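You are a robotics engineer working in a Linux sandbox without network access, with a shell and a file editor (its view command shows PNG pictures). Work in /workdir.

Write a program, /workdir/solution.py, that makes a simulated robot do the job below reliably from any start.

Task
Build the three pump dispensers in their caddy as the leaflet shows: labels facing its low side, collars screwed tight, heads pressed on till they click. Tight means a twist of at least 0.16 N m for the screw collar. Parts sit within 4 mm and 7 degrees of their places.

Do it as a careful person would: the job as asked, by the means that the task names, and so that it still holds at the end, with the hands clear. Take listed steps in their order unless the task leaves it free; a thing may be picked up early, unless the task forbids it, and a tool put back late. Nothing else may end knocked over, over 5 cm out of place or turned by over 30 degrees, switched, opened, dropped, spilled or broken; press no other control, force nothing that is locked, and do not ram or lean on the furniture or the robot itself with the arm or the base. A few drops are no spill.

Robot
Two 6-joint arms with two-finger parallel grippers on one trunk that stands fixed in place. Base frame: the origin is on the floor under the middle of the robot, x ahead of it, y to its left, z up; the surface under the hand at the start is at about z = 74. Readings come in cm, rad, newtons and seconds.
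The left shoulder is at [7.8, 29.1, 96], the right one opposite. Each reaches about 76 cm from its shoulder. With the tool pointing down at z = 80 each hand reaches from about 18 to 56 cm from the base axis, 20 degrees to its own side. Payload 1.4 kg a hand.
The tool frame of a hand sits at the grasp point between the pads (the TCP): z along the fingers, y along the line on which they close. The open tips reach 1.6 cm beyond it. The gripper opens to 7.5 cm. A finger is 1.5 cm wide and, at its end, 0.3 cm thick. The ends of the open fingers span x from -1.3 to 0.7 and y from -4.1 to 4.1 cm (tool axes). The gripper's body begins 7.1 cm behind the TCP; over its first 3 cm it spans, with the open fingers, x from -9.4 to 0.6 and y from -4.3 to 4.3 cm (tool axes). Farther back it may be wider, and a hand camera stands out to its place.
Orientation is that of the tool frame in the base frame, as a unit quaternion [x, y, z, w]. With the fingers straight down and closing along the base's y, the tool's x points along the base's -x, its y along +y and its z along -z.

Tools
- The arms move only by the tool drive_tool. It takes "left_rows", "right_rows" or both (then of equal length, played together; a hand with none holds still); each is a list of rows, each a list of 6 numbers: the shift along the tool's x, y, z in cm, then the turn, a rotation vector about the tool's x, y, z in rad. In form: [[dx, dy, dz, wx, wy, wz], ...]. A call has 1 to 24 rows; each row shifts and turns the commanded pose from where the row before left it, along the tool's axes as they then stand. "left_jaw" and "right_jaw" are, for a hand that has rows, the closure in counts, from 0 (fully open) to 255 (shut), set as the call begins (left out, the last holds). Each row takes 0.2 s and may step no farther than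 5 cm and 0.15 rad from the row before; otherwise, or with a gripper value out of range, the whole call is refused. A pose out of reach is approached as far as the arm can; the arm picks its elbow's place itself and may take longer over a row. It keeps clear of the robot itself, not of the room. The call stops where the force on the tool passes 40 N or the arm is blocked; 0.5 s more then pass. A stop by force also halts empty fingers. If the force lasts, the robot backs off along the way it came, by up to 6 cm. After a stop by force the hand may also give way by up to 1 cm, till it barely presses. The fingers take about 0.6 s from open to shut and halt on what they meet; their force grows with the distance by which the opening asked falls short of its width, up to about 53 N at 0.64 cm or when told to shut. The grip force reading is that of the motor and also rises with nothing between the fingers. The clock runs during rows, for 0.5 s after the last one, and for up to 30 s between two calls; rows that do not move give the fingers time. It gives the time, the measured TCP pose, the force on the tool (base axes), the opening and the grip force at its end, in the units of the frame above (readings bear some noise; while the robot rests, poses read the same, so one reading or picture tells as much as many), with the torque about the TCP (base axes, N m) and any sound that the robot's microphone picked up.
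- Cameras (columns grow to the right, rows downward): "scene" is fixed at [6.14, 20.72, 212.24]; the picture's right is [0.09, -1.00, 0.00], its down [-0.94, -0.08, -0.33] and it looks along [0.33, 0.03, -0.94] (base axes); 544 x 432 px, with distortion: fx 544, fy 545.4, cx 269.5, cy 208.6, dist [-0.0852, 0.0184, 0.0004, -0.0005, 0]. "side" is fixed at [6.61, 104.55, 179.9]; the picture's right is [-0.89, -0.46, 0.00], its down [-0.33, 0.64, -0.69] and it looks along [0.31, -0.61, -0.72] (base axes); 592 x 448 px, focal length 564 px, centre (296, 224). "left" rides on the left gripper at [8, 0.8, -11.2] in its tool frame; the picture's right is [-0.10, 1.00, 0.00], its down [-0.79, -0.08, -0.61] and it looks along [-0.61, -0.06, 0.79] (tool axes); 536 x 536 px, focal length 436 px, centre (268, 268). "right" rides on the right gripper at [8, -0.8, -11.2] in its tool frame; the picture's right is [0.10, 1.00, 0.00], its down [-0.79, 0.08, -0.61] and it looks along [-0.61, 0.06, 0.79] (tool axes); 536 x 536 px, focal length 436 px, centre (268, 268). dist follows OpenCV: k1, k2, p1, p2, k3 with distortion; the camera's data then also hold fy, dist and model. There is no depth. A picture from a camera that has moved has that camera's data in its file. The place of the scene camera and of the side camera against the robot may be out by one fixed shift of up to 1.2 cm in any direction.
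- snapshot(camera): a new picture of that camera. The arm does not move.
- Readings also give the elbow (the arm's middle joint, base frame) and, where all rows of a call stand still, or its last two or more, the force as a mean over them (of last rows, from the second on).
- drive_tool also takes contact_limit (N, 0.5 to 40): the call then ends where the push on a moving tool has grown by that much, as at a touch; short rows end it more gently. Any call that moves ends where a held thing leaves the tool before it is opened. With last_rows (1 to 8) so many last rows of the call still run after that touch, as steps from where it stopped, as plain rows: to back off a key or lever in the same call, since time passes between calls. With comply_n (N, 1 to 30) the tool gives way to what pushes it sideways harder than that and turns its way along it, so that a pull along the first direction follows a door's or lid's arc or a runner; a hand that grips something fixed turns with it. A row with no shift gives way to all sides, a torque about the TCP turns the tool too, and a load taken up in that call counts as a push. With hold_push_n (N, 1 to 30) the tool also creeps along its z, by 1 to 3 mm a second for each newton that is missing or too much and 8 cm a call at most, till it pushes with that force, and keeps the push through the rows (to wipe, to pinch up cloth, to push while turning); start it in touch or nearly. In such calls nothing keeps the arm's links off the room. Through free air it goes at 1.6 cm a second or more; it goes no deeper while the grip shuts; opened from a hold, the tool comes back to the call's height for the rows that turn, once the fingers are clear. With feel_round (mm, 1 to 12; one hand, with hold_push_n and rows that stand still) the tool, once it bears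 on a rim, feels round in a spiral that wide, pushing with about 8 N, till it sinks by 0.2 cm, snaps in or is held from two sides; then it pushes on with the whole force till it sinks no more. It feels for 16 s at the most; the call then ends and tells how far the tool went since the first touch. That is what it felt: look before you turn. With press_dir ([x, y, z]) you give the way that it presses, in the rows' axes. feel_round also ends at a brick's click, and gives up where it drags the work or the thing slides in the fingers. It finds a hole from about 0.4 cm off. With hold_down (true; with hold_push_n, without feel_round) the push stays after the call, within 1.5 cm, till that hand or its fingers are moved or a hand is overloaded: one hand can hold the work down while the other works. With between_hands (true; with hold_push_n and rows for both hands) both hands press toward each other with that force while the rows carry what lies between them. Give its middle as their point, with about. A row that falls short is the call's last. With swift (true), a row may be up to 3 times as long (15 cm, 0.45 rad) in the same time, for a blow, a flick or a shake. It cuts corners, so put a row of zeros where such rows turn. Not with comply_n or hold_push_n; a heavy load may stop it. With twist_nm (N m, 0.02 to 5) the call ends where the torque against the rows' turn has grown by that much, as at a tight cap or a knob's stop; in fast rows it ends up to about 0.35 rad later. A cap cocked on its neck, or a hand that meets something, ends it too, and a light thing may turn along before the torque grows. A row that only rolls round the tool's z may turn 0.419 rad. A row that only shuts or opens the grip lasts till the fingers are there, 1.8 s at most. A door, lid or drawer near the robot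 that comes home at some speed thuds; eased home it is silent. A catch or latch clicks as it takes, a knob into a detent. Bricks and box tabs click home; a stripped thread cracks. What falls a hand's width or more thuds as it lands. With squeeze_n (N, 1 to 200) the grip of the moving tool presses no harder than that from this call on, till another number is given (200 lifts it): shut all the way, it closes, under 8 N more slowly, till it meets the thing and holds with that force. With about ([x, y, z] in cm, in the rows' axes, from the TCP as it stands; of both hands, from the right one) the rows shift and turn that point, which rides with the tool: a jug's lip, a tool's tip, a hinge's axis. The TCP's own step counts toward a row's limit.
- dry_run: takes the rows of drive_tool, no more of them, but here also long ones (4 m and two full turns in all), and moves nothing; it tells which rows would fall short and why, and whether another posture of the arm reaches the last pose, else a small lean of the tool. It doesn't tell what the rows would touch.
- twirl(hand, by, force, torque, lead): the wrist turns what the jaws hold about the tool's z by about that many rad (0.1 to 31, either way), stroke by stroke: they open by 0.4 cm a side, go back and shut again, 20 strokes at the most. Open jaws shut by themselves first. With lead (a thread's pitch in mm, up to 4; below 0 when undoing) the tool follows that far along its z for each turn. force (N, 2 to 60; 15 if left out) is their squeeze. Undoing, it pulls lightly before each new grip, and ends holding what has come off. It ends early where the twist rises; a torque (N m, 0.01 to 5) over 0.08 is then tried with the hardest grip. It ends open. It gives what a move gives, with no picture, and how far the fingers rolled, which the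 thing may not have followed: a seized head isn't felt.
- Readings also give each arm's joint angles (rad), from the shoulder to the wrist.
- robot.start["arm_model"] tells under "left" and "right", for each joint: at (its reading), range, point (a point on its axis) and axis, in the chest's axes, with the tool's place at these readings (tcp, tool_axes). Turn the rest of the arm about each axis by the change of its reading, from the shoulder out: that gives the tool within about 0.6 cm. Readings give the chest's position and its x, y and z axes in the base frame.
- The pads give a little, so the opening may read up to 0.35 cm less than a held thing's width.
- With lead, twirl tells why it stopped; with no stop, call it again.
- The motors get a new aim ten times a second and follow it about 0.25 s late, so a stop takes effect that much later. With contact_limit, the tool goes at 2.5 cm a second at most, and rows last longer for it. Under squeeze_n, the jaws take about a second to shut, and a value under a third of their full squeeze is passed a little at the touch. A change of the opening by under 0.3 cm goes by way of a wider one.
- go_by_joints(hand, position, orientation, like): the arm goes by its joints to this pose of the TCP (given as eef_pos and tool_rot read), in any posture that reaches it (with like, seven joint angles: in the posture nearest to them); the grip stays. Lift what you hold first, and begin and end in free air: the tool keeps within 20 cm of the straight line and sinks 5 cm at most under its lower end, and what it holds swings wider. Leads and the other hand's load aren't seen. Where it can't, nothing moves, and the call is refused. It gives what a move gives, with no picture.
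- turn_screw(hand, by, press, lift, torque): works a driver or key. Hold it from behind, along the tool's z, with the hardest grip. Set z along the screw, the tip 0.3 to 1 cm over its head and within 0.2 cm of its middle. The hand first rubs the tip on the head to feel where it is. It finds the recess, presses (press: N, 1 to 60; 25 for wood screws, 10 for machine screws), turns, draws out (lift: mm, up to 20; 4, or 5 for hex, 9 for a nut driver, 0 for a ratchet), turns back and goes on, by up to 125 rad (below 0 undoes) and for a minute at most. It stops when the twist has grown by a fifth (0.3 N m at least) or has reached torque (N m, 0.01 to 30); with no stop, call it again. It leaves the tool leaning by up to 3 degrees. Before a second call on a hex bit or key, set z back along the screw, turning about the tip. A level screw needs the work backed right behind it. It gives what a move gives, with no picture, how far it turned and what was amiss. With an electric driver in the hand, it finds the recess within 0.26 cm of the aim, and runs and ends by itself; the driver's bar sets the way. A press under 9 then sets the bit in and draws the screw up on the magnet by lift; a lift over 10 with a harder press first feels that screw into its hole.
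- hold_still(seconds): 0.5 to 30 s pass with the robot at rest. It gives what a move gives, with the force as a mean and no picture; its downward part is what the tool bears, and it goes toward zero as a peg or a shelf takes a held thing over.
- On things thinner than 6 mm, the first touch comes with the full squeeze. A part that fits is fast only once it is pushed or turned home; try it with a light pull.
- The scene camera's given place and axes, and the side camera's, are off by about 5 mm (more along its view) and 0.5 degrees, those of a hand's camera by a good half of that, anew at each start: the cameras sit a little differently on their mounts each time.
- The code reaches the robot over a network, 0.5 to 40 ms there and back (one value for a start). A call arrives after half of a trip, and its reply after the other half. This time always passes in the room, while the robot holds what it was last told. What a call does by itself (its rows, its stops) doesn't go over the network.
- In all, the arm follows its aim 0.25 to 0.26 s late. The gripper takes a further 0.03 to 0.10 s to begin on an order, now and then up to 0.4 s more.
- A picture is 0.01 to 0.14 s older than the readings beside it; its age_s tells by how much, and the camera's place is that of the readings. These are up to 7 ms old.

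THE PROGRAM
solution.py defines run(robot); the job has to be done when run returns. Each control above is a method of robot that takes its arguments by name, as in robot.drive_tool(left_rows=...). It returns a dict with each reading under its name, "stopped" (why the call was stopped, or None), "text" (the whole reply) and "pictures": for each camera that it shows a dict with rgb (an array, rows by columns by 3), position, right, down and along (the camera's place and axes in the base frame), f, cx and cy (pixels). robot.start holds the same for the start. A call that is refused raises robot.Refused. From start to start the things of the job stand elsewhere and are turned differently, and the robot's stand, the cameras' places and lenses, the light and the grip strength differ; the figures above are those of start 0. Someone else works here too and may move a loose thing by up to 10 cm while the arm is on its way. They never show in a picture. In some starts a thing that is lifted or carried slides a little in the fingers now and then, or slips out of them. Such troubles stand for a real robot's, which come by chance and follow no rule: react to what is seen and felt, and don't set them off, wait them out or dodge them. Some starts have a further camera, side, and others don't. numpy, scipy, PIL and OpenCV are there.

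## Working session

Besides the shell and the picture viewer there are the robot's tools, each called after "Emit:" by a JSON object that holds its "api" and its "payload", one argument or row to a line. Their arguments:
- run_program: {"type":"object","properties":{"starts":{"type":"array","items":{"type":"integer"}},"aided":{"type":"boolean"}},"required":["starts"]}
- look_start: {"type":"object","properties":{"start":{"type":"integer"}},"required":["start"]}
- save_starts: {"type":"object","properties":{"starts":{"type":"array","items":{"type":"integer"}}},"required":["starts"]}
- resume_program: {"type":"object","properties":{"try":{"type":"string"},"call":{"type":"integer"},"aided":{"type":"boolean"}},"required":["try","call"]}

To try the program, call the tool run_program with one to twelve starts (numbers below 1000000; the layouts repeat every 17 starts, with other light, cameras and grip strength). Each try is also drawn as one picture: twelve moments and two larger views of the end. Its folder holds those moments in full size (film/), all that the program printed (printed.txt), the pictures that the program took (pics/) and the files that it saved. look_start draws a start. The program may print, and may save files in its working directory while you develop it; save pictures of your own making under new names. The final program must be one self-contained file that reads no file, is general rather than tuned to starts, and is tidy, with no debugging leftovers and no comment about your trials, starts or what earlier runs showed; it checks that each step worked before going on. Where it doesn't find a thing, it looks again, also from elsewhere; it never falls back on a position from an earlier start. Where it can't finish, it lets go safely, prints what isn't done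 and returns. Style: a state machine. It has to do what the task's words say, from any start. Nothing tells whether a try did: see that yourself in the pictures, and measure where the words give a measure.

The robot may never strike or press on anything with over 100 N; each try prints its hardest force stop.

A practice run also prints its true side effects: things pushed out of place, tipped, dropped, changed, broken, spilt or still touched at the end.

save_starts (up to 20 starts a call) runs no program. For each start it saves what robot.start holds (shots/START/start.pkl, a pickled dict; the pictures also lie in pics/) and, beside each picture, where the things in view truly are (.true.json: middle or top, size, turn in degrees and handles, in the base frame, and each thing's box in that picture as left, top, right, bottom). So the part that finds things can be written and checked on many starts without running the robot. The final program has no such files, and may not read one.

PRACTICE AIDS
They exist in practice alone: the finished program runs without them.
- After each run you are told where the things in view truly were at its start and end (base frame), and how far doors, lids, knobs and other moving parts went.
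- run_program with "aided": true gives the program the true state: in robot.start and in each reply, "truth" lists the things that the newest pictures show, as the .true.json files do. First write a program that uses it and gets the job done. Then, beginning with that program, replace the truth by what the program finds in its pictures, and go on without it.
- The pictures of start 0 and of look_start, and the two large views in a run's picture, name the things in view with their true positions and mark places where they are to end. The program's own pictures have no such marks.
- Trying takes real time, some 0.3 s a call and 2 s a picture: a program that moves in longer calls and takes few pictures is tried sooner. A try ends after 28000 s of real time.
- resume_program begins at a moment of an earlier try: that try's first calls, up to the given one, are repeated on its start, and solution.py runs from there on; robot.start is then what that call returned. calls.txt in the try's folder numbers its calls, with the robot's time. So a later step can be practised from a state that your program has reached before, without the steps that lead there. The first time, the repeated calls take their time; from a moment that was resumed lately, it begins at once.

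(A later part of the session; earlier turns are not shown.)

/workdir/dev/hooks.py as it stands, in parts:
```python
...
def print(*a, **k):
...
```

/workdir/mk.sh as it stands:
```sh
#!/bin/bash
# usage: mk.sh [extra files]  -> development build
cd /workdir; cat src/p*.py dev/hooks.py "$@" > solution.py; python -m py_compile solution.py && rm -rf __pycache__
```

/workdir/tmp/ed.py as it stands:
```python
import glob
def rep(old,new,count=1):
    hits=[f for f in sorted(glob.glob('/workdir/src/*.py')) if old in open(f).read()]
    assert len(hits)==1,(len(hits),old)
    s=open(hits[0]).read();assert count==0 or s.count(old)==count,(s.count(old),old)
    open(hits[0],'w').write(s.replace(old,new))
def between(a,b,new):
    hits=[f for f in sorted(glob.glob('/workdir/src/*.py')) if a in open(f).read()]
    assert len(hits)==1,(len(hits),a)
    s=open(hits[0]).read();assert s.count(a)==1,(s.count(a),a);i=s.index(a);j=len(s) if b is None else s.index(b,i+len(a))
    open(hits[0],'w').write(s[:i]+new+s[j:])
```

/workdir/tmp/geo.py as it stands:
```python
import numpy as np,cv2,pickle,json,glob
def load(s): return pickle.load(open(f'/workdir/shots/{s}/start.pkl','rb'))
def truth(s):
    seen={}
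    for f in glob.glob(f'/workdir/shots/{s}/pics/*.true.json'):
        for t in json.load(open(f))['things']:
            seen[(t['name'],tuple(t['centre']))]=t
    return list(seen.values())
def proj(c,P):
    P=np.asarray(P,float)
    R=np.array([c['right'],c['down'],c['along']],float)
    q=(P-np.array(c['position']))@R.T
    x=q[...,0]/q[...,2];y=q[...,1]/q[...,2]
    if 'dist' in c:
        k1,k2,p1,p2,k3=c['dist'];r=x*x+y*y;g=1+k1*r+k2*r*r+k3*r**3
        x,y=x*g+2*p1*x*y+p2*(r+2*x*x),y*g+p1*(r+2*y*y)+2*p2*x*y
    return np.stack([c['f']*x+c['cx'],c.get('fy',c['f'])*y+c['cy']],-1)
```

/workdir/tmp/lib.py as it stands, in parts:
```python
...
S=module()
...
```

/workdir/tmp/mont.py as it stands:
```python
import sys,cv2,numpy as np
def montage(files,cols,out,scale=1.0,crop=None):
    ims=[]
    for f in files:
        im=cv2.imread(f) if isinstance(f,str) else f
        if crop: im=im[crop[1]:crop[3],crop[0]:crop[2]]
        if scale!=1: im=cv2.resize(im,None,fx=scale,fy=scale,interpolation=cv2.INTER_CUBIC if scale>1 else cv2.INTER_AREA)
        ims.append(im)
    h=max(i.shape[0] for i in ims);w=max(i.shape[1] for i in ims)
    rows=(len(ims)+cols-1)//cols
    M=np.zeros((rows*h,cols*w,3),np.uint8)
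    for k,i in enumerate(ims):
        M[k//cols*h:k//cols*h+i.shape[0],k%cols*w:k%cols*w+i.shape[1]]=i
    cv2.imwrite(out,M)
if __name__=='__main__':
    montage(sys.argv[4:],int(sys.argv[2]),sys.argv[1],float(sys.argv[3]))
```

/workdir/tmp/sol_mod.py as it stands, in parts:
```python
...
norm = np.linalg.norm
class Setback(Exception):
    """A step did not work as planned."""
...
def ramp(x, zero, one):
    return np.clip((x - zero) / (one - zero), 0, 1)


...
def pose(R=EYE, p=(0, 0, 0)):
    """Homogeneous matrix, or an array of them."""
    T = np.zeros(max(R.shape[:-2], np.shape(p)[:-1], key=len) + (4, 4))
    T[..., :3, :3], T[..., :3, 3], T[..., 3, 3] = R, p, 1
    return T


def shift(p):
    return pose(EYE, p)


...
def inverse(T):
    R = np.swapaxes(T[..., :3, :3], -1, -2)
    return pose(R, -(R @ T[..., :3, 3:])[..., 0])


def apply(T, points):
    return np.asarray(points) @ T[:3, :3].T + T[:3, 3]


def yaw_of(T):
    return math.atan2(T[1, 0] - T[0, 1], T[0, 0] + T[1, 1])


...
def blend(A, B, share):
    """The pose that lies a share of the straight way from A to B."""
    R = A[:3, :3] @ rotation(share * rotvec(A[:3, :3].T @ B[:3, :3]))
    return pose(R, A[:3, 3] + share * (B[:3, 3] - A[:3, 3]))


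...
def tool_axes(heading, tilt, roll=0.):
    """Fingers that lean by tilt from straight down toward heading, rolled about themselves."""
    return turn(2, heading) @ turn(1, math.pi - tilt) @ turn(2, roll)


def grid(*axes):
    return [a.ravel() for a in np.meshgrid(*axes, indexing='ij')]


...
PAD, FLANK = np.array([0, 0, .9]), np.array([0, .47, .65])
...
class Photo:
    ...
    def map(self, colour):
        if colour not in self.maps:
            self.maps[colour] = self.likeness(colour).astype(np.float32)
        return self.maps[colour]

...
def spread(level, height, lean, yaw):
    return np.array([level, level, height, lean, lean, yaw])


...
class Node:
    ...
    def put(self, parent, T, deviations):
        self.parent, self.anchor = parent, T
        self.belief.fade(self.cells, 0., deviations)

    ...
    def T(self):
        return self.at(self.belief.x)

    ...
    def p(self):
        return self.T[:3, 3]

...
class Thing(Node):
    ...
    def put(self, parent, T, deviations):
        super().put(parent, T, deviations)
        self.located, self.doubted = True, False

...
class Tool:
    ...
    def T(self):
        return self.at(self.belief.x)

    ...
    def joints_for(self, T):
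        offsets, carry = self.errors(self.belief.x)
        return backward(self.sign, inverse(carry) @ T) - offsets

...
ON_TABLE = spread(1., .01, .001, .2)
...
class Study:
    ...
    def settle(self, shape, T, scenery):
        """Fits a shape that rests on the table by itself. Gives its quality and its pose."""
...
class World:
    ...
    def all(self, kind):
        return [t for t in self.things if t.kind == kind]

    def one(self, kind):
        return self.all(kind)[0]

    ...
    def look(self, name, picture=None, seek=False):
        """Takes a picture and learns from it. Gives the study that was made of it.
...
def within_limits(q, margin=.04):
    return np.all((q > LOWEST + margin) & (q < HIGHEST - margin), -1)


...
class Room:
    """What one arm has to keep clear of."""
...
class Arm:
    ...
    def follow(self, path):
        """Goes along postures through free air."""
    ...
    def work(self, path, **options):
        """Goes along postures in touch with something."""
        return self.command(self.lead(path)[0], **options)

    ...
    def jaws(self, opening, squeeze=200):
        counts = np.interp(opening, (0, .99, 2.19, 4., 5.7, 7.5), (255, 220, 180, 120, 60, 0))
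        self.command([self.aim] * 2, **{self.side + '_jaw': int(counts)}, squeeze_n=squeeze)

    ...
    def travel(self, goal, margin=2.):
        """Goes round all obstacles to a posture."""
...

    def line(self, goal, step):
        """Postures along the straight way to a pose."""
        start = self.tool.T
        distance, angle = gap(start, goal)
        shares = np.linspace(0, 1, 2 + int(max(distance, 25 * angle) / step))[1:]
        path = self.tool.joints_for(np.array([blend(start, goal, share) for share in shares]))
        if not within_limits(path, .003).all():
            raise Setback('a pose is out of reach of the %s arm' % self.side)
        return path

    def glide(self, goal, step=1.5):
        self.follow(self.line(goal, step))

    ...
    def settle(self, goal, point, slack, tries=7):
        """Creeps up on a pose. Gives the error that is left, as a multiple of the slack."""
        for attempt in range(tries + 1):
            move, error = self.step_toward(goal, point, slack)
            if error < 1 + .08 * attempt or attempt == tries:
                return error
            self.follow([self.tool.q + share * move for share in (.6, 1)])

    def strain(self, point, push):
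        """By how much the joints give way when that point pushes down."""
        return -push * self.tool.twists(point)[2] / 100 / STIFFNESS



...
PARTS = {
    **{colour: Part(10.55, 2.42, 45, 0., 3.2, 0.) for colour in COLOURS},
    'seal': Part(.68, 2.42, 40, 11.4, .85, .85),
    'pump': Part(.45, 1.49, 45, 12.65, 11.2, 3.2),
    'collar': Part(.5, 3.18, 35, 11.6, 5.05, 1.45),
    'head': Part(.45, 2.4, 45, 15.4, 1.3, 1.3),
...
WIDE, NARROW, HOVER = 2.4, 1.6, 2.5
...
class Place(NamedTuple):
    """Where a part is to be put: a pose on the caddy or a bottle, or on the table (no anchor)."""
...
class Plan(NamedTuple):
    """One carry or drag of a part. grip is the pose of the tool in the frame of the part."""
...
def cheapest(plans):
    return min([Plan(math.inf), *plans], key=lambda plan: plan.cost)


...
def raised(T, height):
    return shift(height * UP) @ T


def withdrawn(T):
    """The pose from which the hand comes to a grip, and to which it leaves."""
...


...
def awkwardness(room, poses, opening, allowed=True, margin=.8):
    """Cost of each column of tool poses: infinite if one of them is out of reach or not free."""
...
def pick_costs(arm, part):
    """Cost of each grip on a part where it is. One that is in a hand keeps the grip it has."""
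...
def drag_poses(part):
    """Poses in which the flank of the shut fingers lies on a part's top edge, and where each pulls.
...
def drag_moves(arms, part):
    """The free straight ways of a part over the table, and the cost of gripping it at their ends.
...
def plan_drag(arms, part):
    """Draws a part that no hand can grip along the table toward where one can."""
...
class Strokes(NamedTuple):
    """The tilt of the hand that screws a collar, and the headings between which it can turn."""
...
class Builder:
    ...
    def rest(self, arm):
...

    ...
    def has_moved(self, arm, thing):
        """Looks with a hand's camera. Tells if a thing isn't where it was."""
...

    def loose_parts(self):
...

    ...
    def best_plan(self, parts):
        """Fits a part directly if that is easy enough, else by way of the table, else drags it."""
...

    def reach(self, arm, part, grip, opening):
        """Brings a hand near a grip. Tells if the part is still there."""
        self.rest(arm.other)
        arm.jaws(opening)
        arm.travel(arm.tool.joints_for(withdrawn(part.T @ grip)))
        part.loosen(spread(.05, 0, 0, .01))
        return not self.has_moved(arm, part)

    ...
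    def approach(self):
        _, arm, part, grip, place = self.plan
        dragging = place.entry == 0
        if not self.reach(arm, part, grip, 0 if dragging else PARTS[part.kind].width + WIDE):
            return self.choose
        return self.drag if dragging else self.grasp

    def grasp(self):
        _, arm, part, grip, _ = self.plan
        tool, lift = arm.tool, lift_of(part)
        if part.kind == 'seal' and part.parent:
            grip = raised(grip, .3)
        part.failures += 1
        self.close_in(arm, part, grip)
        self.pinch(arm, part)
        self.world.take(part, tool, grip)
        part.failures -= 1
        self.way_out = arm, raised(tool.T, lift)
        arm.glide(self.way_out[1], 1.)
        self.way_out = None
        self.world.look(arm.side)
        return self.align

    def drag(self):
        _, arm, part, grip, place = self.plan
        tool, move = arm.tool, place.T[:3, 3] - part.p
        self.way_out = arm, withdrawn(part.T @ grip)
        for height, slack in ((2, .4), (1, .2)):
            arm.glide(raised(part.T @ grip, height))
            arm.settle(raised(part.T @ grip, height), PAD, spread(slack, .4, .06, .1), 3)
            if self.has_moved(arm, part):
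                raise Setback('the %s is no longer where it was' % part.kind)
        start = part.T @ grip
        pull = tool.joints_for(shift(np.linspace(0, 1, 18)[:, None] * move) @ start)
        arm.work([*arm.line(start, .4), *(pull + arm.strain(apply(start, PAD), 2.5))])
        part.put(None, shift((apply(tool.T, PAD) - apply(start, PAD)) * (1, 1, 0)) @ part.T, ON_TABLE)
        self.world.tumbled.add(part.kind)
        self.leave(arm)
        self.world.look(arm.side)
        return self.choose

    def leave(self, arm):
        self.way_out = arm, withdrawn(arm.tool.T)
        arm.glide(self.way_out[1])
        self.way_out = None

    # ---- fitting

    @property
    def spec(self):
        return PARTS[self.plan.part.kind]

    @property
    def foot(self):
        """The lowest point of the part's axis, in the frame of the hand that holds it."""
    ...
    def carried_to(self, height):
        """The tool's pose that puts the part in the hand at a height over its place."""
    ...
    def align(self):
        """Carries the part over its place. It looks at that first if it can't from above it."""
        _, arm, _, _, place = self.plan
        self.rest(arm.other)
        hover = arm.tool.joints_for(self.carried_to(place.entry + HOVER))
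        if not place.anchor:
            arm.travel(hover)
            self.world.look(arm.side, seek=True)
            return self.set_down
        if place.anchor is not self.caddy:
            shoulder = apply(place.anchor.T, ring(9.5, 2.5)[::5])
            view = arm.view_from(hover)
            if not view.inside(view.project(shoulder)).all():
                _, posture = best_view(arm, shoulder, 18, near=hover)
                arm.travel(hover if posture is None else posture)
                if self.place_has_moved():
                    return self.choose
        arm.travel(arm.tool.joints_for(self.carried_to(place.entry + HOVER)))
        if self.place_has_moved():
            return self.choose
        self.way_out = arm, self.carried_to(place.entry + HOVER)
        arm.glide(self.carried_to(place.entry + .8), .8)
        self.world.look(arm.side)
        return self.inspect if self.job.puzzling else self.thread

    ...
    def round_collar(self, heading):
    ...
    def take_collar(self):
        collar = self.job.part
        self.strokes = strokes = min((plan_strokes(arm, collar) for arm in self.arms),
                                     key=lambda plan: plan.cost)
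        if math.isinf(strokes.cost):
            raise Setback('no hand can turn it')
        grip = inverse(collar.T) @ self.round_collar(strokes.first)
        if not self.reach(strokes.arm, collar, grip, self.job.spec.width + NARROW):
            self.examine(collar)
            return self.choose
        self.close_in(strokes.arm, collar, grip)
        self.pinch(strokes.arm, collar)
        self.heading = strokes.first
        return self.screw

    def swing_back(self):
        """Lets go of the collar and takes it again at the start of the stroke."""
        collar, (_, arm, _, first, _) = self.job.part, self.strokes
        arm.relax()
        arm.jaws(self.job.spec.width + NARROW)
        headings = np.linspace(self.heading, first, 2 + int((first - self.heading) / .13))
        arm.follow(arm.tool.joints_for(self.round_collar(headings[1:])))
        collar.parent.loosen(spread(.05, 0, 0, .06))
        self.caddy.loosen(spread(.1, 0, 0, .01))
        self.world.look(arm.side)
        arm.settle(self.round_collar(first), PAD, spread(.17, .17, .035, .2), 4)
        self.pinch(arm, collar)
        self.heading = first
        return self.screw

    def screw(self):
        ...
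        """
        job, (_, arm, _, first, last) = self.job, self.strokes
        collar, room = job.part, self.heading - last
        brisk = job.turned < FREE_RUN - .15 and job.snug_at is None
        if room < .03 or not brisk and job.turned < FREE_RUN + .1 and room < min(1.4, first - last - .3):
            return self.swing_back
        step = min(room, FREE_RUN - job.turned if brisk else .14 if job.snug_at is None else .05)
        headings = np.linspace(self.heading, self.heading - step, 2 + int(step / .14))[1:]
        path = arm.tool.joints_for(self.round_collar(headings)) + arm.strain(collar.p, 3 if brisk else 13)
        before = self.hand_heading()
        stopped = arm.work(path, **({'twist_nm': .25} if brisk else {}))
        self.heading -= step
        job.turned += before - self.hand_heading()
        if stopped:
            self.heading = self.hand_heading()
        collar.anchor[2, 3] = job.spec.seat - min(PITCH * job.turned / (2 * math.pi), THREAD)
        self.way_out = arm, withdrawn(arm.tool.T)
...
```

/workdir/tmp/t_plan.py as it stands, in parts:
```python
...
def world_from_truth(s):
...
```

```bash
cd /workdir/tmp && cat > e5.py <<'EOF'
from ed import *
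between('def drag_poses(part):','def drag_moves(arms, part):','''def drag_poses(part):
    """Poses in which the flank of the shut fingers lies on a part's top edge, and its normals.

    The fingers reach over the part and bear on its far edge, so that it can't tip.
    """
    top = apply(part.T, part.shape.middle * (1, 0, 1))
    top[2] = apply(part.T, part.shape.points)[:, 2].max()
    R = tool_axes(*grid(np.arange(0, 6.28, .09), np.arange(.14, 1.3, .05), np.arange(-2.2, 2.3, .1)))
    lower = np.c_[np.ones(len(R)), -np.sign(R[:, 2, 1]), np.ones(len(R))]
    normals = (R @ (lower * (0, .985, .17))[..., None])[..., 0]
    edge = top - normals * (1, 1, 0) / norm(normals[:, :2], axis=1)[:, None] * PARTS[part.kind].width / 2
    usable = (normals[:, 2] < -.1) & (normals[:, 2] > -.97)
    return pose(R, edge - (R @ (lower * FLANK)[..., None])[..., 0])[usable], normals[usable]


''')
between('def plan_drag(arms, part):','class Strokes(NamedTuple):','''def plan_drag(arms, part):
    """Draws a part that no hand can grip along the table toward where one can.

    A flank that lies flat has some leeway to pull askew, unless the part tips as easily as a seal.
    """
    (starts, normals), moves, plans = drag_poses(part), drag_moves(arms, part), []
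    ways = normals * (1, 1, 0) / norm(normals[:, :2], axis=1)[:, None]
    leeway = .07 + .25 * ramp(normals[:, 2], -.6, -.85) * (part.kind != 'seal')
    unsure = 2 * (ways * starts[:, :3, 0]).sum(1) ** 2 + 2 * ramp(normals[:, 2], -.5, -.1)
    for arm in arms:
        room = Room(arm, [part], False)
        costs = awkwardness(room, [starts, raised(starts, 2), raised(starts, 4)], 0, margin=.15)
        costs += unsure + part.failures * arm.random.uniform(0, 1, len(costs))
        for move, onward in moves:
            askew = (1 - ways @ move / norm(move)) / leeway
            total = np.where(askew < 1, costs + 2 * askew, np.inf)
            rows = np.argsort(total)[:min(150, np.isfinite(total).sum())]
            if len(rows):
                poses = [shift(share * move) @ starts[rows] for share in (1, .75, .5, .25)]
                total = total[rows] + awkwardness(room, [*poses, raised(poses[0], 4)], 0, margin=.15)
                plans.append(Plan(total.min() + onward + norm(move) / 8, arm, part,
                                  inverse(part.T) @ starts[rows[total.argmin()]],
                                  Place(None, shift(move) @ part.T, 0.)))
    return cheapest(plans)


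''')
EOF
python e5.py; export OMP_NUM_THREADS=1 OPENBLAS_NUM_THREADS=1; python t_dr2.py
```

```text
16 collar right cost 15.1 move [-4.58 -5.3 ] tilt 74 askew 42 nz -0.93 way.z -0.80 way.x -0.43 q [ 0.23  1.69  0.35  0.22  0.45 -1.83] [ 0.15  1.31  1.12 -0.06  0.39 -1.96] gaps [0.29 0.29 0.29 0.29 0.29 0.29] 6.7s
16 collar right cost 1.2 move [ 0.44 -4.98] tilt 60 askew 2 nz -0.92 way.z -0.76 way.x -0.39 q [0.18 1.37 0.85 0.17 0.76 0.74] [0.09 1.38 0.83 0.27 0.7  0.64] gaps [2.53 2.8  2.8  2.8  2.8  2.8 ] 9.3s
   grip [ inf 0.26] [ 63.36 -11.88  74.  ]
0 collar right cost 6.1 move [-2.77 -8.56] tilt 54 askew 32 nz -0.90 way.z -0.65 way.x 0.57 q [ 0.38  1.57  0.45  0.2   1.37 -1.75] [ 0.25  1.23  1.17 -0.15  1.26 -1.83] gaps [1.16 1.18 1.22 1.6  1.44 1.05] 6.2s
   grip [ inf 0.87] [ 70.53 -13.16  74.  ]
14 head right cost 5.5 move [-4.58 -5.3 ] tilt 54 askew 9 nz -0.90 way.z -0.79 way.x 0.21 q [ 0.27  1.57  0.43  0.23  1.28 -1.82] [ 0.19  1.21  1.2  -0.16  1.22 -1.87] gaps [1.17 1.17 1.19 1.28 1.54 1.15] 5.3s
   grip [ inf 1.12] [ 71.1  -15.92  74.  ]
6 seal left cost 1.6 move [-2.45 -4.36] tilt 60 askew 0 nz -0.93 way.z -0.84 way.x -0.16 q [-1.11  1.46  0.78 -0.14  1.71  1.57] [-1.12  1.23  1.28 -0.41  1.7   1.56] gaps [1.76 1.76 1.76 1.76 1.76 1.76] 7.9s
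   grip [0.47  inf] [37.15 88.54 74.  ]
15 head left cost 1.9 move [0.85 4.93] tilt 42 askew 4 nz -0.74 way.z -0.59 way.x -0.21 q [0.12 1.14 1.08 0.55 0.92 0.21] [0.03 1.19 0.98 0.67 0.89 0.09] gaps [1.33 1.7  1.97 2.28 2.04 1.8 ] 8.8s
   grip [0.4 inf] [58.13 18.92 74.  ]
   grip [2.28  inf] [59.4  1.4 74. ]
```

```bash
cd /workdir/tmp && cat > e6.py <<'EOF'
from ed import *
between('    def drag(self):','    # ---- fitting','''    def drag(self):
        _, arm, part, grip, place = self.plan
        tool, before, move = arm.tool, part.p, place.T[:3, 3] - part.p
        self.way_out = arm, raised(part.T @ grip, 4)
        part.failures += 1
        for height, slack in ((2, .4), (1, .2)):
            arm.glide(raised(part.T @ grip, height))
            arm.settle(raised(part.T @ grip, height), PAD, spread(slack, .4, .06, .1), 3)
            if self.has_moved(arm, part):
                raise Setback('the %s is no longer where it was' % part.kind)
        start = part.T @ grip
        pull = arm.postures(shift(np.linspace(0, 1, 18)[:, None] * move) @ start)
        arm.work([*arm.line(start, .4), *(pull + arm.strain(apply(start, PAD), 2))])
        part.put(None, shift((apply(tool.T, PAD) - apply(start, PAD)) * (1, 1, 0)) @ part.T, ON_TABLE)
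        self.world.tumbled.add(part.kind)
        self.leave(arm, raised(tool.T, 4))
        self.world.look(arm.side)
        part.failures -= int(norm(part.p - before) > 2.5)
        return self.choose

    def leave(self, arm, way_out):
        self.way_out = arm, way_out
        arm.glide(way_out, 1.2)
        self.way_out = None

''')
rep('''        self.way_out = arm, raised(tool.T, lift)
        arm.glide(self.way_out[1], 1.)
        self.way_out = None
''','''        self.leave(arm, raised(tool.T, lift))
''')
rep('''        self.leave(arm)
''','''        self.leave(arm, withdrawn(arm.tool.T))
''')
rep('''    def reach(self, arm, part, grip, opening):
        """Brings a hand near a grip. Tells if the part is still there."""
        self.rest(arm.other)
        arm.jaws(opening)
        arm.travel(arm.tool.joints_for(withdrawn(part.T @ grip)))
''','''    def reach(self, arm, part, hover, opening):
        """Brings a hand to a pose near a part. Tells if the part is still there."""
        self.rest(arm.other)
        arm.jaws(opening)
        arm.travel(arm.postures(hover))
''')
rep('''        dragging = place.entry == 0
        if not self.reach(arm, part, grip, 0 if dragging else PARTS[part.kind].width + WIDE):
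            return self.choose
        return self.drag if dragging else self.grasp
''','''        if place.entry == 0:
            return self.drag if self.reach(arm, part, raised(part.T @ grip, 4), 0) else self.choose
        there = self.reach(arm, part, withdrawn(part.T @ grip), PARTS[part.kind].width + WIDE)
        return self.grasp if there else self.choose
''')
rep("if not self.reach(strokes.arm, collar, grip, self.job.spec.width + NARROW):","if not self.reach(strokes.arm, collar, withdrawn(collar.T @ grip), self.job.spec.width + NARROW):")
rep('''        path = self.tool.joints_for(np.array([blend(start, goal, share) for share in shares]))
        if not within_limits(path, .003).all():
            raise Setback('a pose is out of reach of the %s arm' % self.side)
        return path
''','''        return self.postures(np.array([blend(start, goal, share) for share in shares]))
''')
rep('''    def line(self, goal, step):''','''    def postures(self, poses):
        q = self.tool.joints_for(poses)
        if not within_limits(q, .003).all():
            raise Setback('a pose is out of reach of the %s arm' % self.side)
        return q

    def line(self, goal, step):''')
rep("hover = arm.tool.joints_for(self.carried_to(place.entry + HOVER))","hover = arm.postures(self.carried_to(place.entry + HOVER))")
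rep("arm.travel(arm.tool.joints_for(self.carried_to(place.entry + HOVER)))","arm.travel(arm.postures(self.carried_to(place.entry + HOVER)))")
rep("arm.follow(arm.tool.joints_for(self.round_collar(headings[1:])))","arm.follow(arm.postures(self.round_collar(headings[1:])))")
rep("path = arm.tool.joints_for(self.round_collar(headings)) + arm.strain","path = arm.postures(self.round_collar(headings)) + arm.strain")
EOF
python e6.py; export OMP_NUM_THREADS=1 OPENBLAS_NUM_THREADS=1; (python t_plan.py 0 2 4 6 11 14 > a.txt &  python t_plan.py 15 16 5 9 10 12 > b.txt; wait); cat a.txt b.txt; cd ..; ./mk.sh; cat src/p5*.py
```

```text
0 18s gr L0.7/10 | br L0.7/10 | bl L0.7/10 | se L0.5/10 | se L0.6/5 | se L1.1/25 | pu L1.6/40 | pu L1.9/45 | pu L2.3/50 | co L0.5/10 [l 10 2.6] | co L0.6/10 [l 10 2.6] | co dragR6.1/-2 relayR4.8/45 L0.5/15 [l 10 2.6] | he L0.6/20 | he L2.2/45 | he L1.8/-10
2 38s gr L0.7/15 | br L0.8/20 | bl L1.0/25 | se L0.6/10 | se L0.6/15 | se L0.8/25 | pu L2.7/55 | pu R2.3/50 | pu R1.6/40 | co L0.5/15 [l 15 2.6] | co L0.7/20 [l 25 2.3] | co FAIL [59.4  1.4 74. ] | he L0.5/20 | he L0.9/25 | he relayL4.5/40 L0.9/30
4 9s gr L3.7/65 | br L0.7/10 | bl L4.6/70 | se L0.5/10 | se L0.5/10 | se L0.6/10 | pu L0.8/20 | pu L0.8/20 | pu L0.9/25 | co L0.5/15 [l 10 2.6] | co L0.5/10 [l 10 2.6] | co L0.7/-10 [l 10 2.6] | he L0.7/20 | he L0.5/15 | he L1.8/35
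6 32s gr L0.7/10 | br L0.8/20 | bl relayL4.6/80 L0.7/15 | se L0.5/10 | se L0.5/10 | se dragL1.6/7 L2.1/45 | pu L0.8/20 | pu L0.8/20 | pu L0.9/25 | co L0.5/10 [l 10 2.6] | co L0.5/10 [l 10 2.6] | co relayR5.2/-30 L0.5/15 [l 10 2.6] | he L0.5/15 | he L0.8/15 | he relayL4.3/40 L0.5/20
11 43s gr L0.7/10 | br L0.8/20 | bl L3.4/60 | se L0.5/10 | se L0.5/10 | se L0.5/10 | pu L1.9/45 | pu L2.3/50 | pu R1.9/45 | co L0.5/10 [l 10 2.6] | co L0.5/10 [l 10 2.6] | co L0.6/20 [l 10 2.6] | he L0.5/15 | he relayR4.0/-30 L0.5/15 | he FAIL [58.65 12.67 74.  ]
14 16s gr L0.9/20 | br L0.7/10 | bl L0.7/10 | se L0.5/10 | se L0.5/10 | se L0.5/10 | pu L1.9/45 | pu L2.3/50 | pu R2.3/50 | co L0.5/10 [l 10 2.6] | co L0.5/10 [l 10 2.6] | co L0.5/10 [l 10 2.6] | he L0.4/10 | he L0.5/15 | he dragR5.5/-2 R2.5/45
15 35s gr L0.7/15 | br L0.7/15 | bl L0.8/20 | se L0.5/10 | se L0.6/15 | se L0.8/25 | pu L0.9/25 | pu L1.1/30 | pu L1.3/35 | co L0.5/15 [l 20 2.6] | co L0.8/20 [l 20 2.4] | co L1.4/-25 [l 25 2.1] | he L0.5/20 | he relayR4.1/40 L0.5/20 | he dragL2.2/18 relayL4.5/15 L0.7/25
16 59s gr L0.7/10 | br L1.1/30 | bl L0.7/10 | se L0.5/10 | se L0.5/10 | se L0.6/0 | pu L1.3/35 | pu L1.6/40 | pu L1.9/45 | co L0.5/10 [l 10 2.6] | co L0.5/10 [l 10 2.6] | co dragR15.1/51 dragR1.2/16 relayR4.0/40 L0.5/10 [l 10 2.6] | he L0.8/10 | he relayR4.1/40 L0.6/15 | he relayL4.6/-30 L0.7/20
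5 33s gr L0.7/10 | br L0.7/10 | bl L0.7/15 | se L0.5/10 | se L0.5/10 | se L0.6/15 | pu L2.7/55 | pu R1.9/45 | pu R1.3/35 | co L0.5/10 [l 10 2.6] | co L0.8/25 [l 10 2.6] | co L1.1/35 [l 25 2.6] | he L0.5/15 | he relayR4.0/-30 L0.5/15 | he R1.9/-25
9 19s gr L1.1/30 | br L0.9/25 | bl L0.7/10 | se L0.7/20 | se L0.5/10 | se L0.6/5 | pu L1.6/40 | pu L1.9/45 | pu L2.3/50 | co L0.9/30 [l 25 2.1] | co L1.0/-20 [l 10 2.6] | co R2.5/45 [l 10 2.6] | he L1.1/25 | he L0.9/20 | he relayR4.1/40 L0.5/15
10 12s gr L1.8/40 | br L0.7/10 | bl L0.8/20 | se L0.5/10 | se L0.5/10 | se L0.7/20 | pu L1.1/30 | pu L1.3/35 | pu L1.9/45 | co L0.5/10 [l 10 2.6] | co L0.5/10 [l 10 2.6] | co L0.7/25 [l 10 2.6] | he L0.4/10 | he L0.7/10 | he relayL4.8/-30 L0.4/10
12 10s gr L0.7/15 | br L0.7/10 | bl L0.7/10 | se L0.6/15 | se L0.5/10 | se L0.5/10 | pu L1.6/40 | pu L2.3/50 | pu L3.1/60 | co L0.6/20 [l 20 2.3] | co L0.6/10 [l 10 2.6] | co L0.9/-5 [l 10 2.6] | he L0.6/20 | he L0.5/15 | he L0.6/10
# ------------------------------------------------------------------------------------- world

KINDS = ('green', 'blue', 'seal', 'caddy', 'brown', 'rack', 'collar', 'head', 'pump', 'leaflet')
ON_TABLE = spread(1., .01, .001, .2)
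FALLEN = spread(1., .05, .04, .2)
IN_HAND = np.array([.08, .02, .08, .006, .008, .02])


class Sighting:
    """The part of a thing's outline that a picture should show."""

    def __init__(self, thing, points, normals, share):
        self.thing, self.points, self.normals, self.share = thing, points, normals, share


class Scenery:
    """Bodies and arms as they stand before one camera, to tell what hides what."""

    def __init__(self, view, bodies, arms, x):
        self.view = view
        self.pieces = [(body, piece, T) for body in bodies for T in [body.at(x)]
                       for piece in body.shape.pieces]
        self.middles = np.array([apply(T, piece.middle) for _, piece, T in self.pieces]) - view.p
        self.radii = np.array([piece.radius for _, piece, _ in self.pieces]) + .12
        self.balls = np.reshape([arm.balls[0] for arm in arms], (-1, 3)) - view.p
        self.ball_radii = np.ravel([arm.balls[1] for arm in arms])

    def mask(self, border):
        """Pixels that show the bodies, the arms or the picture's rim."""
        view = self.view
        mask = np.ones(view.size[::-1], np.float32)
        mask[1:-1, 1:-1] = 0
        for _, piece, T in self.pieces:
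            corners = apply(T, piece.points)
            if view.depth(corners).min() > .5:
                pixels = np.clip(view.project(corners), -9999, 9999).astype(np.int32)
                cv2.fillConvexPoly(mask, cv2.convexHull(pixels), 1)
        for centre, radius in zip(self.balls + view.p, self.ball_radii):
            if view.depth(centre) > radius:
                pixel = tuple(int(v) for v in view.project(centre))
                cv2.circle(mask, pixel, int(radius * view.scale(centre)), 1, -1)
        return cv2.dilate(mask, np.ones((2 * border + 1,) * 2))

    def hides(self, points, colour, owner=None):
        """Which points lie out of view, behind another body or before one of their own colour."""
        rays = points - self.view.p
        lengths = (rays * rays).sum(1)[:, None]
        along = np.clip(rays @ self.balls.T / lengths, 0, 1)
        miss = (self.balls ** 2).sum(1) - 2 * along * (rays @ self.balls.T) + along ** 2 * lengths
        bad = (miss < self.ball_radii ** 2).any(1) | ~self.view.inside(self.view.project(points))
        miss = (self.middles ** 2).sum(1) - np.maximum(rays @ self.middles.T, 0) ** 2 / lengths
        for k in np.flatnonzero((miss < self.radii ** 2).any(0)):
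            body, piece, T = self.pieces[k]
            if body is not owner:
                entry = piece.hit((self.view.p - T[:3, 3]) @ T[:3, :3], rays @ T[:3, :3], .12)
                bad |= entry < (np.inf if body.shape.colour == colour else 1)
        return bad


class Study:
    """Fits the outlines of all known things to one picture."""

    def __init__(self, world, name, picture):
        self.world, self.picture, self.camera = world, picture, world.cameras[name]
        self.x, self.P = world.belief.x, world.belief.P
        self.qualities, self.firmness, self.shares = {}, {}, {}
        self.photo = Photo(picture['rgb'], self.table_colour(name), name in SIDES)

    @property
    def view(self):
        return View(self.picture, self.camera.at(self.x))

    @property
    def bodies(self):
        return self.world.bodies(self.camera)

    @property
    def clear(self):
        return [thing for thing, quality in self.qualities.items() if quality > .45]

    @property
    def missing(self):
        return [thing for thing, share in self.shares.items()
                if share > .6 and self.qualities.get(thing, 0) < .35]

    def scenery(self, bodies):
        arms = [tool for tool in self.world.tools.values() if tool is not self.camera.parent]
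        return Scenery(self.view, bodies, arms, self.x)

    def table_colour(self, name):
        """The commonest colour where the picture should show the table round the parts."""
        view = self.view
        columns, rows = grid(np.arange(4, view.size[0], 10), np.arange(4, view.size[1], 10))
        spots = view.on_level(np.c_[columns, rows], TABLE)
        anchors = [t.p for t in self.world.things if t.located and t.root() is t]
        near = norm(spots[:, None] - np.array(anchors or [(42, 5, TABLE), (42, 40, TABLE)]), axis=2)
        use = (near.min(1) < 20) & (self.scenery(self.bodies).mask(3)[rows, columns] == 0)
        if use.sum() > 40 or name not in self.world.table_colours:
            pixels = self.picture['rgb'][rows, columns]
            self.world.table_colours[name] = commonest_colour(pixels[use] if use.any() else pixels)
        return self.world.table_colours[name]

    def sight(self, things):
        view, scenery, sightings = self.view, self.scenery(self.bodies), []
        for thing in things:
            T = thing.at(self.x)
            middle = apply(T, thing.shape.middle)
            scale = view.scale(middle)
            if view.depth(middle) < 3 or not view.inside(view.project(middle),
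                                                         -1.5 * thing.shape.radius * scale):
                continue
            points, normals = outline(thing.shape, T, view, np.clip(.12 * scale, 1., 3.))
            shown = ~scenery.hides(apply(T, points), thing.shape.colour, thing)
            if thing.kind == 'finger':
                shown &= points[:, 2] > -4.5
            if shown.sum() >= min(40, max(12, .35 * len(shown))):
                share = max(shown.mean(), shown.sum() / 100 * (thing.kind == 'pump'))
                sightings.append(Sighting(thing, points[shown], normals[shown], share))
        return sightings

    def measure(self, sighting):
        """View, Jacobian, points in the base frame and slopes of a sighting at the present state."""
        (T, J), (eye, J_eye) = sighting.thing.frame(self.x), self.camera.frame(self.x)
        view, points = View(self.picture, eye), apply(T, sighting.points)
        return view, J - J_eye, points, view.slopes(points, sighting.normals)

    def roughly(self, sighting, blocked):
        """Searches for an outline as far off as it may be, and moves the state toward it."""
        thing = sighting.thing
        view, J, points, _ = self.measure(sighting)
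        middle = points.mean(0)
        rows = view.slopes(np.array([middle, middle]), np.eye(2))
        slack = 1.5 + .15 * view.scale(middle)
        doubt = rows @ J @ self.P @ J.T @ rows.T + slack ** 2 * np.eye(2)
        window = min(3.5 * math.sqrt(np.linalg.eigvalsh(doubt)[1]), 90)
        shifts, scores = self.photo.search(thing.shape.colour, view.project(points), sighting.normals,
                                           window, 0 * blocked if thing.kind == 'finger' else blocked)
        odds = np.einsum('ij,jk,ik->i', shifts, np.linalg.inv(doubt), shifts)
        best = (scores - .008 * odds).argmax()
        if scores[best] < .25:
            return False
        strengths, ways = np.linalg.eigh(sighting.normals.T @ sighting.normals / len(points))
        weights = np.minimum(4 * strengths, 1) ** 2 / (slack + window / 14) ** 2
        evidence = Evidence([(J, ways.T @ rows, ways.T @ shifts[best], weights)])
        self.x, self.P = evidence.fuse(self.x, self.P, self.x)
        return True

    def finely(self, sightings, reaches):
        """One round of the fit to the edges, from the state that was known before the picture."""
        groups, scales = [], []
        for sighting, reach in zip(sightings, reaches):
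            view, J, points, rows = self.measure(sighting)
            errors, clear = self.photo.edges(sighting.thing.shape.colour, view.project(points),
                                             sighting.normals, reach)
            noise = math.hypot(.4, .03 * view.scale(points.mean(0)))
            agreeing = (clear > .3) & (abs(errors) < 2 * noise)
            chance = .2 * (sighting.thing.shape.colour in self.photo.glossy)
            self.qualities[sighting.thing] = (agreeing.mean() - chance) / (1 - chance)
            across = (sighting.normals @ np.linalg.eigh(sighting.normals.T @ sighting.normals)[1]) ** 2
            self.firmness[sighting.thing] = (agreeing @ across / across.sum(0)).min()
            groups.append((J, rows, errors, clear * min(1., 30 / len(points)) / noise ** 2))
            scales.append(max(.6 * reach, 2 * noise))
        around = self.x
        for narrowing in (1., .7, .5):
            weighed = []
            for (J, rows, errors, weights), scale in zip(groups, scales):
                left = (errors - rows @ (J @ (self.x - around))) / (narrowing * scale)
                weighed.append((J, rows, errors, weights / (1 + left ** 2) ** 2))
            belief = self.world.belief
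            self.x, self.P = Evidence(weighed, BLEED).fuse(belief.x, belief.P, around)

    def match(self):
        """Fits all that the picture should show."""
        belief, tool = self.world.belief, self.camera.parent
        self.x, self.P, self.qualities, self.firmness = belief.x, belief.P, {}, {}
        hand = [tool.palm, *tool.fingers.values()] if tool else []
        things = [t for t in self.world.things if t.located and t.kind != 'leaflet']
        if tool and tool.opening > 1.5 and not any(t.parent is tool for t in things):
            things = hand[1:] + things
        blocked = self.scenery(hand or [self.world.trunk]).mask(3)
        expected = self.sight(things)
        self.shares = {s.thing: s.share for s in expected}
        found = [s.thing for s in expected if self.roughly(s, blocked)]
        for _ in range(3):
            sightings = self.sight(found)
            if not sightings:
                break
            reaches = []
            for sighting in sightings:
                _, J, _, rows = self.measure(sighting)
                doubt = np.einsum('ij,jk,ik->i', rows, J @ self.P @ J.T, rows).max()
                reaches.append(np.clip(2 * math.sqrt(doubt), 4, 12))
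            while max(reaches) > 4:
                self.finely(sightings, reaches)
                reaches = np.maximum(.6 * np.array(reaches), 4)
            self.finely(sightings, reaches)
            sightings = self.sight(found) or sightings
            self.qualities = {}
            for _ in range(2):
                self.finely(sightings, [2.5] * len(sightings))
            found = [s.thing for s in sightings if self.qualities[s.thing] > .35]
            if len(found) == len(sightings):
                return
        if not found:
            self.x, self.P, self.qualities = belief.x, belief.P, {}

    def reconsider(self, part):
        """Takes a part to have slid in the fingers, or in its place, if it then fits better."""
        belief, faint = self.world.belief, part.shape.colour == 'white'
        for slide, swing in ((1.5, 0), (1, 1), (3, 3)):
            firm = self.firmness.get(part, 0)
            if firm > (.65 if faint else .8):
                return
            before = belief.P.copy(), self.x, self.P, self.qualities, self.firmness
            part.unsettle(slide, swing)
            self.match()
            if self.firmness.get(part, 0) < max(firm + (.2 if faint else .15), .5):
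                belief.P, self.x, self.P, self.qualities, self.firmness = before
            elif swing:
                return
            else:
                belief.x, belief.P = self.x, self.P

    # ---- what the outline alone doesn't tell

    def label_vote(self, bottle):
        """Above 0 if the faces that should bear labels are light in the middle, and no others."""
        view, scenery, vote = self.view, self.scenery(self.bodies), 0.
        x, z = grid(np.linspace(-1.1, 1.1, 5), (3.3, 4.7, 5.4, 6.1, 6.9, 7.6, 8.8))
        for face in range(4):
            T = bottle.at(self.x) @ standing((0, 0, 0), face * math.pi / 2)
            points = apply(T, np.c_[x, 0 * x - 2.55, z])
            ray = points.mean(0) - view.p
            facing = T[:3, 1] @ ray / norm(ray)
            if facing > .2 and not scenery.hides(points, None, bottle).any():
                light = sample(self.photo.light, view.project(points)).reshape(5, -1).mean(0)
                contrast = math.log(light[1:-1].mean() / light[[0, -1]].mean())
                weight = min(facing * view.scale(points.mean(0)) / 3, 1.5)
                vote += (-1) ** face * weight * np.clip((contrast - .3) / .2, -1, 1)
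        return vote

    def side_vote(self, caddy):
        """Above 0 if the caddy fits better as it is than turned round."""
        scenery = self.scenery([b for b in self.bodies if b is not caddy])
        kept, turned = (self.settle(caddy.shape, caddy.at(self.x) @ standing((0, 0, 0), yaw), scenery)[0]
                        for yaw in (0, math.pi))
        return (kept - turned) / .15 if min(kept, turned) > .1 else 0.

    # ---- things that aren't where they were, or were never seen

    def settle(self, shape, T, scenery):
        """Fits a shape that rests on the table by itself. Gives its quality and its pose."""
        view, quality = self.view, 0.
        scale = view.scale(T[:3, 3])
        for reach in np.maximum(np.array([.5, .2, 0]) * scale, 2):
            points, normals = outline(shape, T, view, np.clip(.15 * scale, 1., 4.))
            points, middle = apply(T, points), apply(T, shape.middle)
            shown = ~scenery.hides(points, shape.colour)
            if shown.sum() < max(12, .45 * len(shown)):
                return 0., T
            points, normals, share = points[shown], normals[shown], shown.mean()
            pixels = view.project(points)
            errors, clear = self.photo.edges(shape.colour, pixels, normals, reach)
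            rows = view.slopes(points, normals) @ twist_rows(EYE, middle)[:, [0, 1, 5]]
            weights = clear / (1 + (errors / (.6 * reach)) ** 2) ** 2
            step = np.linalg.solve((rows.T * weights) @ rows + np.diag([1, 1, 20.]),
                                   rows.T @ (weights * errors))
            T = standing(middle + (*step[:2], 0), step[2]) @ shift(-middle) @ T
            noise = math.hypot(.4, .03 * scale)
            agreeing = clear * np.exp(-((errors - rows @ step) / (2 * noise)) ** 2)
            ground = sample(self.photo.map('table'), pixels + normals * (2.5 + .4 * scale)).mean()
            quality = agreeing.mean() * ramp(ground, .05, .25) * ramp(share, 0, .7)
        return quality, T

    def guesses(self, shape, fall, pixel, blocked):
        """The likeliest poses of a shape that rests in this way on a patch of its colour."""
        view, found = self.view, []
        centre = view.on_level(pixel, apply(shape.resting(UP, 0, fall), shape.middle)[2])
        if not 15 < norm(centre[:2]) < 115:
            return []
        window = (.5 + .35 * shape.radius) * view.scale(centre)
        period = shape.period if abs(fall[2, 2]) > .99 else 2 * math.pi
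        for yaw in np.arange(0, period or .1, math.pi / 12):
            T = shape.resting(centre, yaw, fall)
            points, normals = outline(shape, T, view, 1 + window / 14)
            if len(points):
                shifts, scores = self.photo.search(shape.colour, view.project(apply(T, points)),
                                                   normals, window, blocked)
                moved = view.on_level(pixel + shifts[scores.argmax()], centre[2]) - centre
                found.append((scores.max(), shift(moved) @ T))
        found.sort(key=lambda guess: -guess[0])
        return [T for score, T in found[:2] if score > .25]

    def identify(self, kinds, pixel, scenery, blocked):
        """The kind and pose that best explain a patch of colour. Gives (quality, kind, pose)."""
        results = [(0., None, None)]
        for kind in kinds:
            shape = SHAPES[kind]
            falls = [EYE] * (kind != 'pump') + shape.falls * (kind in self.world.tumbled)
            starts = [T for fall in falls for T in self.guesses(shape, fall, pixel, blocked)]
            starts += [T @ standing((0, 0, 0), math.pi) for T in starts[:1] if kind == 'caddy']
            for T in starts:
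                quality, T = self.settle(shape, T, scenery)
                results.append((quality - .04 * (T[2, 2] < .9), kind, T))
        return max(results, key=lambda result: result[0])

    def overrules(self, thing, T, quality):
        """Whether a pose that was found anew replaces the one that a thing had."""
        if not thing.located:
            return True
        before = self.qualities.get(thing, 0)
        if thing.confirmed and not self.camera.parent:
            return norm(thing.middle - apply(T, thing.shape.middle)) > 2 and before < .5
        return quality > before + .05 and (
            before < .5 or thing.kind == 'head' and gap(thing.T, T)[1] > .4)

    def discover(self):
        """Looks for parts on the table that the fit doesn't explain. Tells if it placed any."""
        view, world, changed = self.view, self.world, False
        kept = {t for t in self.bodies if t.root() is not t or t.kind in ('leaflet', 'trunk')
                or self.qualities.get(t, 0) > .8}
        for kinds in (('green',), ('blue',), ('caddy',), ('rack',), ('brown',), ('seal',),
                      ('collar', 'head'), ('pump',)):
            if all(t in kept for t in world.things if t.kind in kinds):
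                continue
            scenery = self.scenery([b for b in self.bodies if b in kept
                                    or b.kind not in kinds and self.qualities.get(b, 0) > .5])
            blocked = scenery.mask(1)
            shape = SHAPES[kinds[0]]
            mask = ((self.photo.map(shape.colour) > .5) & (blocked == 0)).astype(np.uint8)
            mask = cv2.morphologyEx(mask, cv2.MORPH_CLOSE, np.ones((3, 3)))
            _, _, stats, pixels = cv2.connectedComponentsWithStats(mask)
            for area, pixel in sorted(zip(stats[1:, 4], pixels[1:]), key=lambda blob: -blob[0])[:16]:
                scale = view.scale(view.on_level(pixel, TABLE + max(shape.middle[2], 1)))
                if shape.radius * scale < 3.5 or not .15 < area / scale ** 2 / shape.area < 5:
                    continue
                quality, kind, T = self.identify(kinds, pixel, scenery, blocked)
                thing = quality > .5 and world.owner(kind, T, kept, self.qualities)
                if thing and self.overrules(thing, T, quality):
                    world.stand(thing, T)
                    self.x[thing.cells], self.qualities[thing], changed = 0, quality, True
                if thing:
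                    kept.add(thing)
        return changed

    def find_leaflet(self):
        """The leaflet is the board of paper whose lower edges border on the table."""
        view, table = self.view, self.photo.map('table')
        rise = np.array([0, .507, .862])
        marks = [((x, 0, 0), rise, (0, -1.5, 0)) for x in np.linspace(-20, 20, 14)]
        marks += [(side * 21.2 * EYE[0] + up * rise, -side * EYE[0], 1.8 * side * EYE[0])
                  for side in (1, -1) for up in (1, 3, 5, 7, 9, 11, 13)]
        edge, inward, outward = (np.array(column, float) for column in zip(*marks))
        paper = cv2.dilate(cv2.blur(self.photo.map('paper'), (3, 3)), np.ones((3, 3)))
        x, y = grid(np.arange(0, 100.), np.arange(-60, 100.))
        spots = np.c_[x, y, 0 * x + TABLE][np.hypot(x, y) > 50]
        pixels = view.project(spots)[None]
        rim = np.prod([sample(cv2.blur(m, (9, 9)), pixels)[0] for m in (paper, table)], 0)
        spots, best = spots[(rim > .1) & view.inside(pixels[0])], (0, None)
        for yaw in np.radians(np.arange(-170, -9, 3)) if len(spots) else ():
            inner, outer = (view.project(spots[:, None] + points @ turn(2, yaw).T)
                            for points in (edge + inward, edge + outward))
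            found = sample(paper, inner) * sample(table, outer) * view.inside(outer)
            scores = found[:, :14].mean(1) * found[:, 14:].mean(1)
            if scores.max() > best[0]:
                best = scores.max(), standing(spots[scores.argmax()], yaw)
        return best


class World:
    """All that is known of the room."""

    def __init__(self, robot):
        self.robot, self.belief = robot, Belief()
        self.tools = {side: Tool(self.belief, side) for side in SIDES}
        self.things = [Thing(self.belief, kind) for kind in KINDS
                       for _ in range(3 if kind in ('seal', 'pump', 'collar', 'head') else 1)]
        self.trunk = Thing(self.belief, 'trunk', TRUNK)
        self.trunk.located = True
        self.cameras, self.table_colours, self.leaflet_score = {}, {}, .25
        self.tumbled, self.footprints, self.let_go = set(), [], None
        for name, picture in robot.start['pictures'].items():
            axes = np.array([picture['right'], picture['down'], picture['along']], float).T
            left, _, right = np.linalg.svd(axes)
            T, parent = pose(left @ right, picture['position']), self.tools.get(name)
            if parent:
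                T = inverse(read_pose(robot.start, name)) @ T
            deviations = [.35, .2, .4, .006, .006, .006] if parent else [.9] * 3 + [.01] * 3
            self.cameras[name] = Node(self.belief, parent, T, np.array(deviations))

    def all(self, kind):
        return [t for t in self.things if t.kind == kind]

    def one(self, kind):
        return self.all(kind)[0]

    def bodies(self, camera):
        """All that may hide something from this camera."""
        hands = [b for tool in self.tools.values() for b in (tool.palm, *tool.fingers.values())]
        lenses = [tool.lens for tool in self.tools.values() if tool is not camera.parent]
        return [t for t in self.things if t.located] + hands + lenses + [self.trunk]

    def owner(self, kind, T, taken, qualities):
        """Which thing of this kind most likely is the one seen at T."""
        def rank(thing):
            if not thing.located:
                return 20
            away = norm(thing.middle - apply(T, thing.shape.middle))
            if away > 2.5 and qualities.get(thing, 0) > .5:
                return math.inf
            return away if away < 2.5 or thing.doubted else 20 + away if away < 13 else math.inf
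        free = [t for t in self.all(kind) if t not in taken and rank(t) < math.inf]
        return min(free, key=rank, default=None)

    def stand(self, thing, T):
        """Takes a thing to rest on the table at T, in place of whatever was thought there."""
        middle = apply(T, thing.shape.middle)
        for other in self.things:
            if other.located and other.root() is other and norm(other.middle - middle) < 1.8:
                other.located = False
        if not any(other.located and other.parent is thing for other in self.things):
            thing.votes = 0.
        elif gap(thing.T, T)[1] > math.pi / 2:
            T = T @ standing((0, 0, 0), math.pi)
        thing.put(None, T, ON_TABLE if T[2, 2] > .99 else FALLEN)
        thing.confirmed, thing.viewpoints = False, thing.viewpoints[-2:]
        if thing.kind == 'rack':
            for pump, x in zip(self.all('pump'), RACK_HOLES):
                if not pump.located and 'pump' not in self.tumbled:
                    pump.put(thing, shift((x, 0, RACK_TOP)), spread(.08, .02, .008, 0))

    def take(self, part, tool, grip):
        """The pads centre a part and set its axis square to the line on which they close."""
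        held = inverse(tool.T) @ part.T
        axis, middle = held[:3, 2], apply(held, apply(grip, PAD))
        squared = pose(rotation(np.cross(axis, axis * (1, 0, 1))), middle * (1, 0, 1))
        part.put(tool, squared @ shift(-middle) @ held, IN_HAND)

    def lose(self, thing):
        """Gives up a thing's place. From now on its kind may lie on the table in any way."""
        thing.attach(None, np.zeros(6))
        thing.located = thing.fitted = False
        self.tumbled.add(thing.kind)

    def look(self, name, picture=None, seek=False):
        """Takes a picture and learns from it. Gives the study that was made of it.

        It seeks things anew if told to, or if a hand's camera misses one that it should show.
        """
        picture = picture or self.robot.snapshot(camera=name)['pictures'][name]
        study = Study(self, name, picture)
        study.match()
        for thing in study.shares:
            if thing.kind != 'finger' and (isinstance(thing.parent, Tool) or thing is self.let_go):
                study.reconsider(thing)
        if name not in SIDES and self.leaflet_score < .5:
            score, T = study.find_leaflet()
            if score > self.leaflet_score:
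                self.leaflet_score = score
                self.one('leaflet').put(None, T, np.zeros(6))
        if (seek or any(t.root() is t for t in study.missing)) and study.discover():
            study.match()
        self.belief.x, self.belief.P = study.x, study.P
        for thing in study.missing:
            thing.doubted |= name in SIDES or thing.root() is thing
        for thing in study.clear:
            thing.doubted = False
            if name in SIDES:
                self.confirm(thing, study)
        return study

    def confirm(self, thing, study):
        """Notes what a close view tells beyond a thing's pose."""
        if thing.root() is thing and not thing.confirmed and thing.kind != 'leaflet':
            self.footprints += list(apply(thing.T, thing.shape.points[::5])[:, :2])
        thing.confirmed = True
        if thing.kind in AMBIGUITIES and thing.votes < 4:
            thing.votes += (study.side_vote if thing.kind == 'caddy' else study.label_vote)(thing)
            if thing.votes < 0:
                thing.anchor = thing.anchor @ standing((0, 0, 0), AMBIGUITIES[thing.kind])
                thing.votes = -thing.votes


def read_pose(reply, side):
    R = Rotation.from_quat(reply[side + '_tool_rot']).as_matrix()
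    return pose(R, reply[side + '_eef_pos'])


def read_joints(reply, side):
    return np.delete(np.array(reply[side + '_joint angles'], float), 2)
```

```bash
cd /workdir/tmp && cat > t_dr5.py <<'EOF'
from t_plan import *
for s in map(int,sys.argv[1:]):
    b=world_from_truth(s);w=b.world
    for job in b.jobs:
        b.job=job
        for _ in range(4):
            parts=b.loose_parts();p=b.best_plan(parts)
            if not p.arm:
                t=parts[0];print(s,t.kind,t.p,np.degrees(S.yaw_of(t.T)),[S.pick_costs(a,t).min() for a in b.arms],[(o.kind,o.p) for o in w.things if o.located and not o.parent]);print(w.one('rack').T)
                print(len(S.drag_moves(b.arms,t)),np.array([m[1] for m in S.drag_moves(b.arms,t)]))
                pickle.dump(b,open('fail%d.pkl'%s,'wb'));break
            p.part.put(p.place.anchor,p.place.local,S.ON_TABLE*.1)
            if p.place.anchor:p.part.fitted=True;break
EOF
export OMP_NUM_THREADS=1 OPENBLAS_NUM_THREADS=1; (python t_dr5.py 2 > a.txt &  python t_dr5.py 11 > b.txt; wait); cat a.txt b.txt; python mont.py m.png 2 1.5 ../shots/2/pics/000_scene.png ../shots/11/pics/000_scene.png
```

```text
2 collar [59.4  1.4 74. ] -138.0 [np.float64(inf), np.float64(inf)] [('caddy', array([51.1,  9. , 74. ])), ('rack', array([ 55., -18.,  74.])), ('collar', array([59.4,  1.4, 74. ])), ('head', array([37.68, 23.3 , 74.  ])), ('head', array([25.33, 11.75, 74.  ])), ('head', array([ 43.94, -12.96,  74.  ])), ('leaflet', array([66., 11., 74.]))]
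[[  0.  -1.   0.  55.]
 [  1.   0.   0. -18.]
 [  0.   0.   1.  74.]
 [  0.   0.   0.   1.]]
30 [inf inf inf inf inf inf inf inf inf inf inf inf inf inf inf inf inf inf inf inf inf inf inf inf inf inf inf inf inf inf]
11 head [58.65 12.67 74.  ] 91.0 [np.float64(inf), np.float64(inf)] [('caddy', array([47.1, 17.4, 74. ])), ('rack', array([55., -8., 74.])), ('head', array([58.65, 12.67, 74.  ])), ('leaflet', array([68., 24., 74.]))]
[[ 0. -1.  0. 55.]
 [ 1.  0.  0. -8.]
 [ 0.  0.  1. 74.]
 [ 0.  0.  0.  1.]]
53 [ 6.26  5.61  1.61  6.26  4.41  0.67  7.79  4.58  0.58  0.42  8.93  4.93  0.93  0.45  9.37  6.04  4.53  0.89 10.55  8.4   8.08  5.68 12.2  11.13 11.1  14.09 13.93 15.2  13.6  11.9  10.1   8.22  6.28
  4.31  6.96  2.31  6.31  4.31  6.96  6.28  8.22 10.1  12.36 11.9  14.34 17.46 22.72 13.6  16.26 19.44 15.2  18.07 16.66]
```

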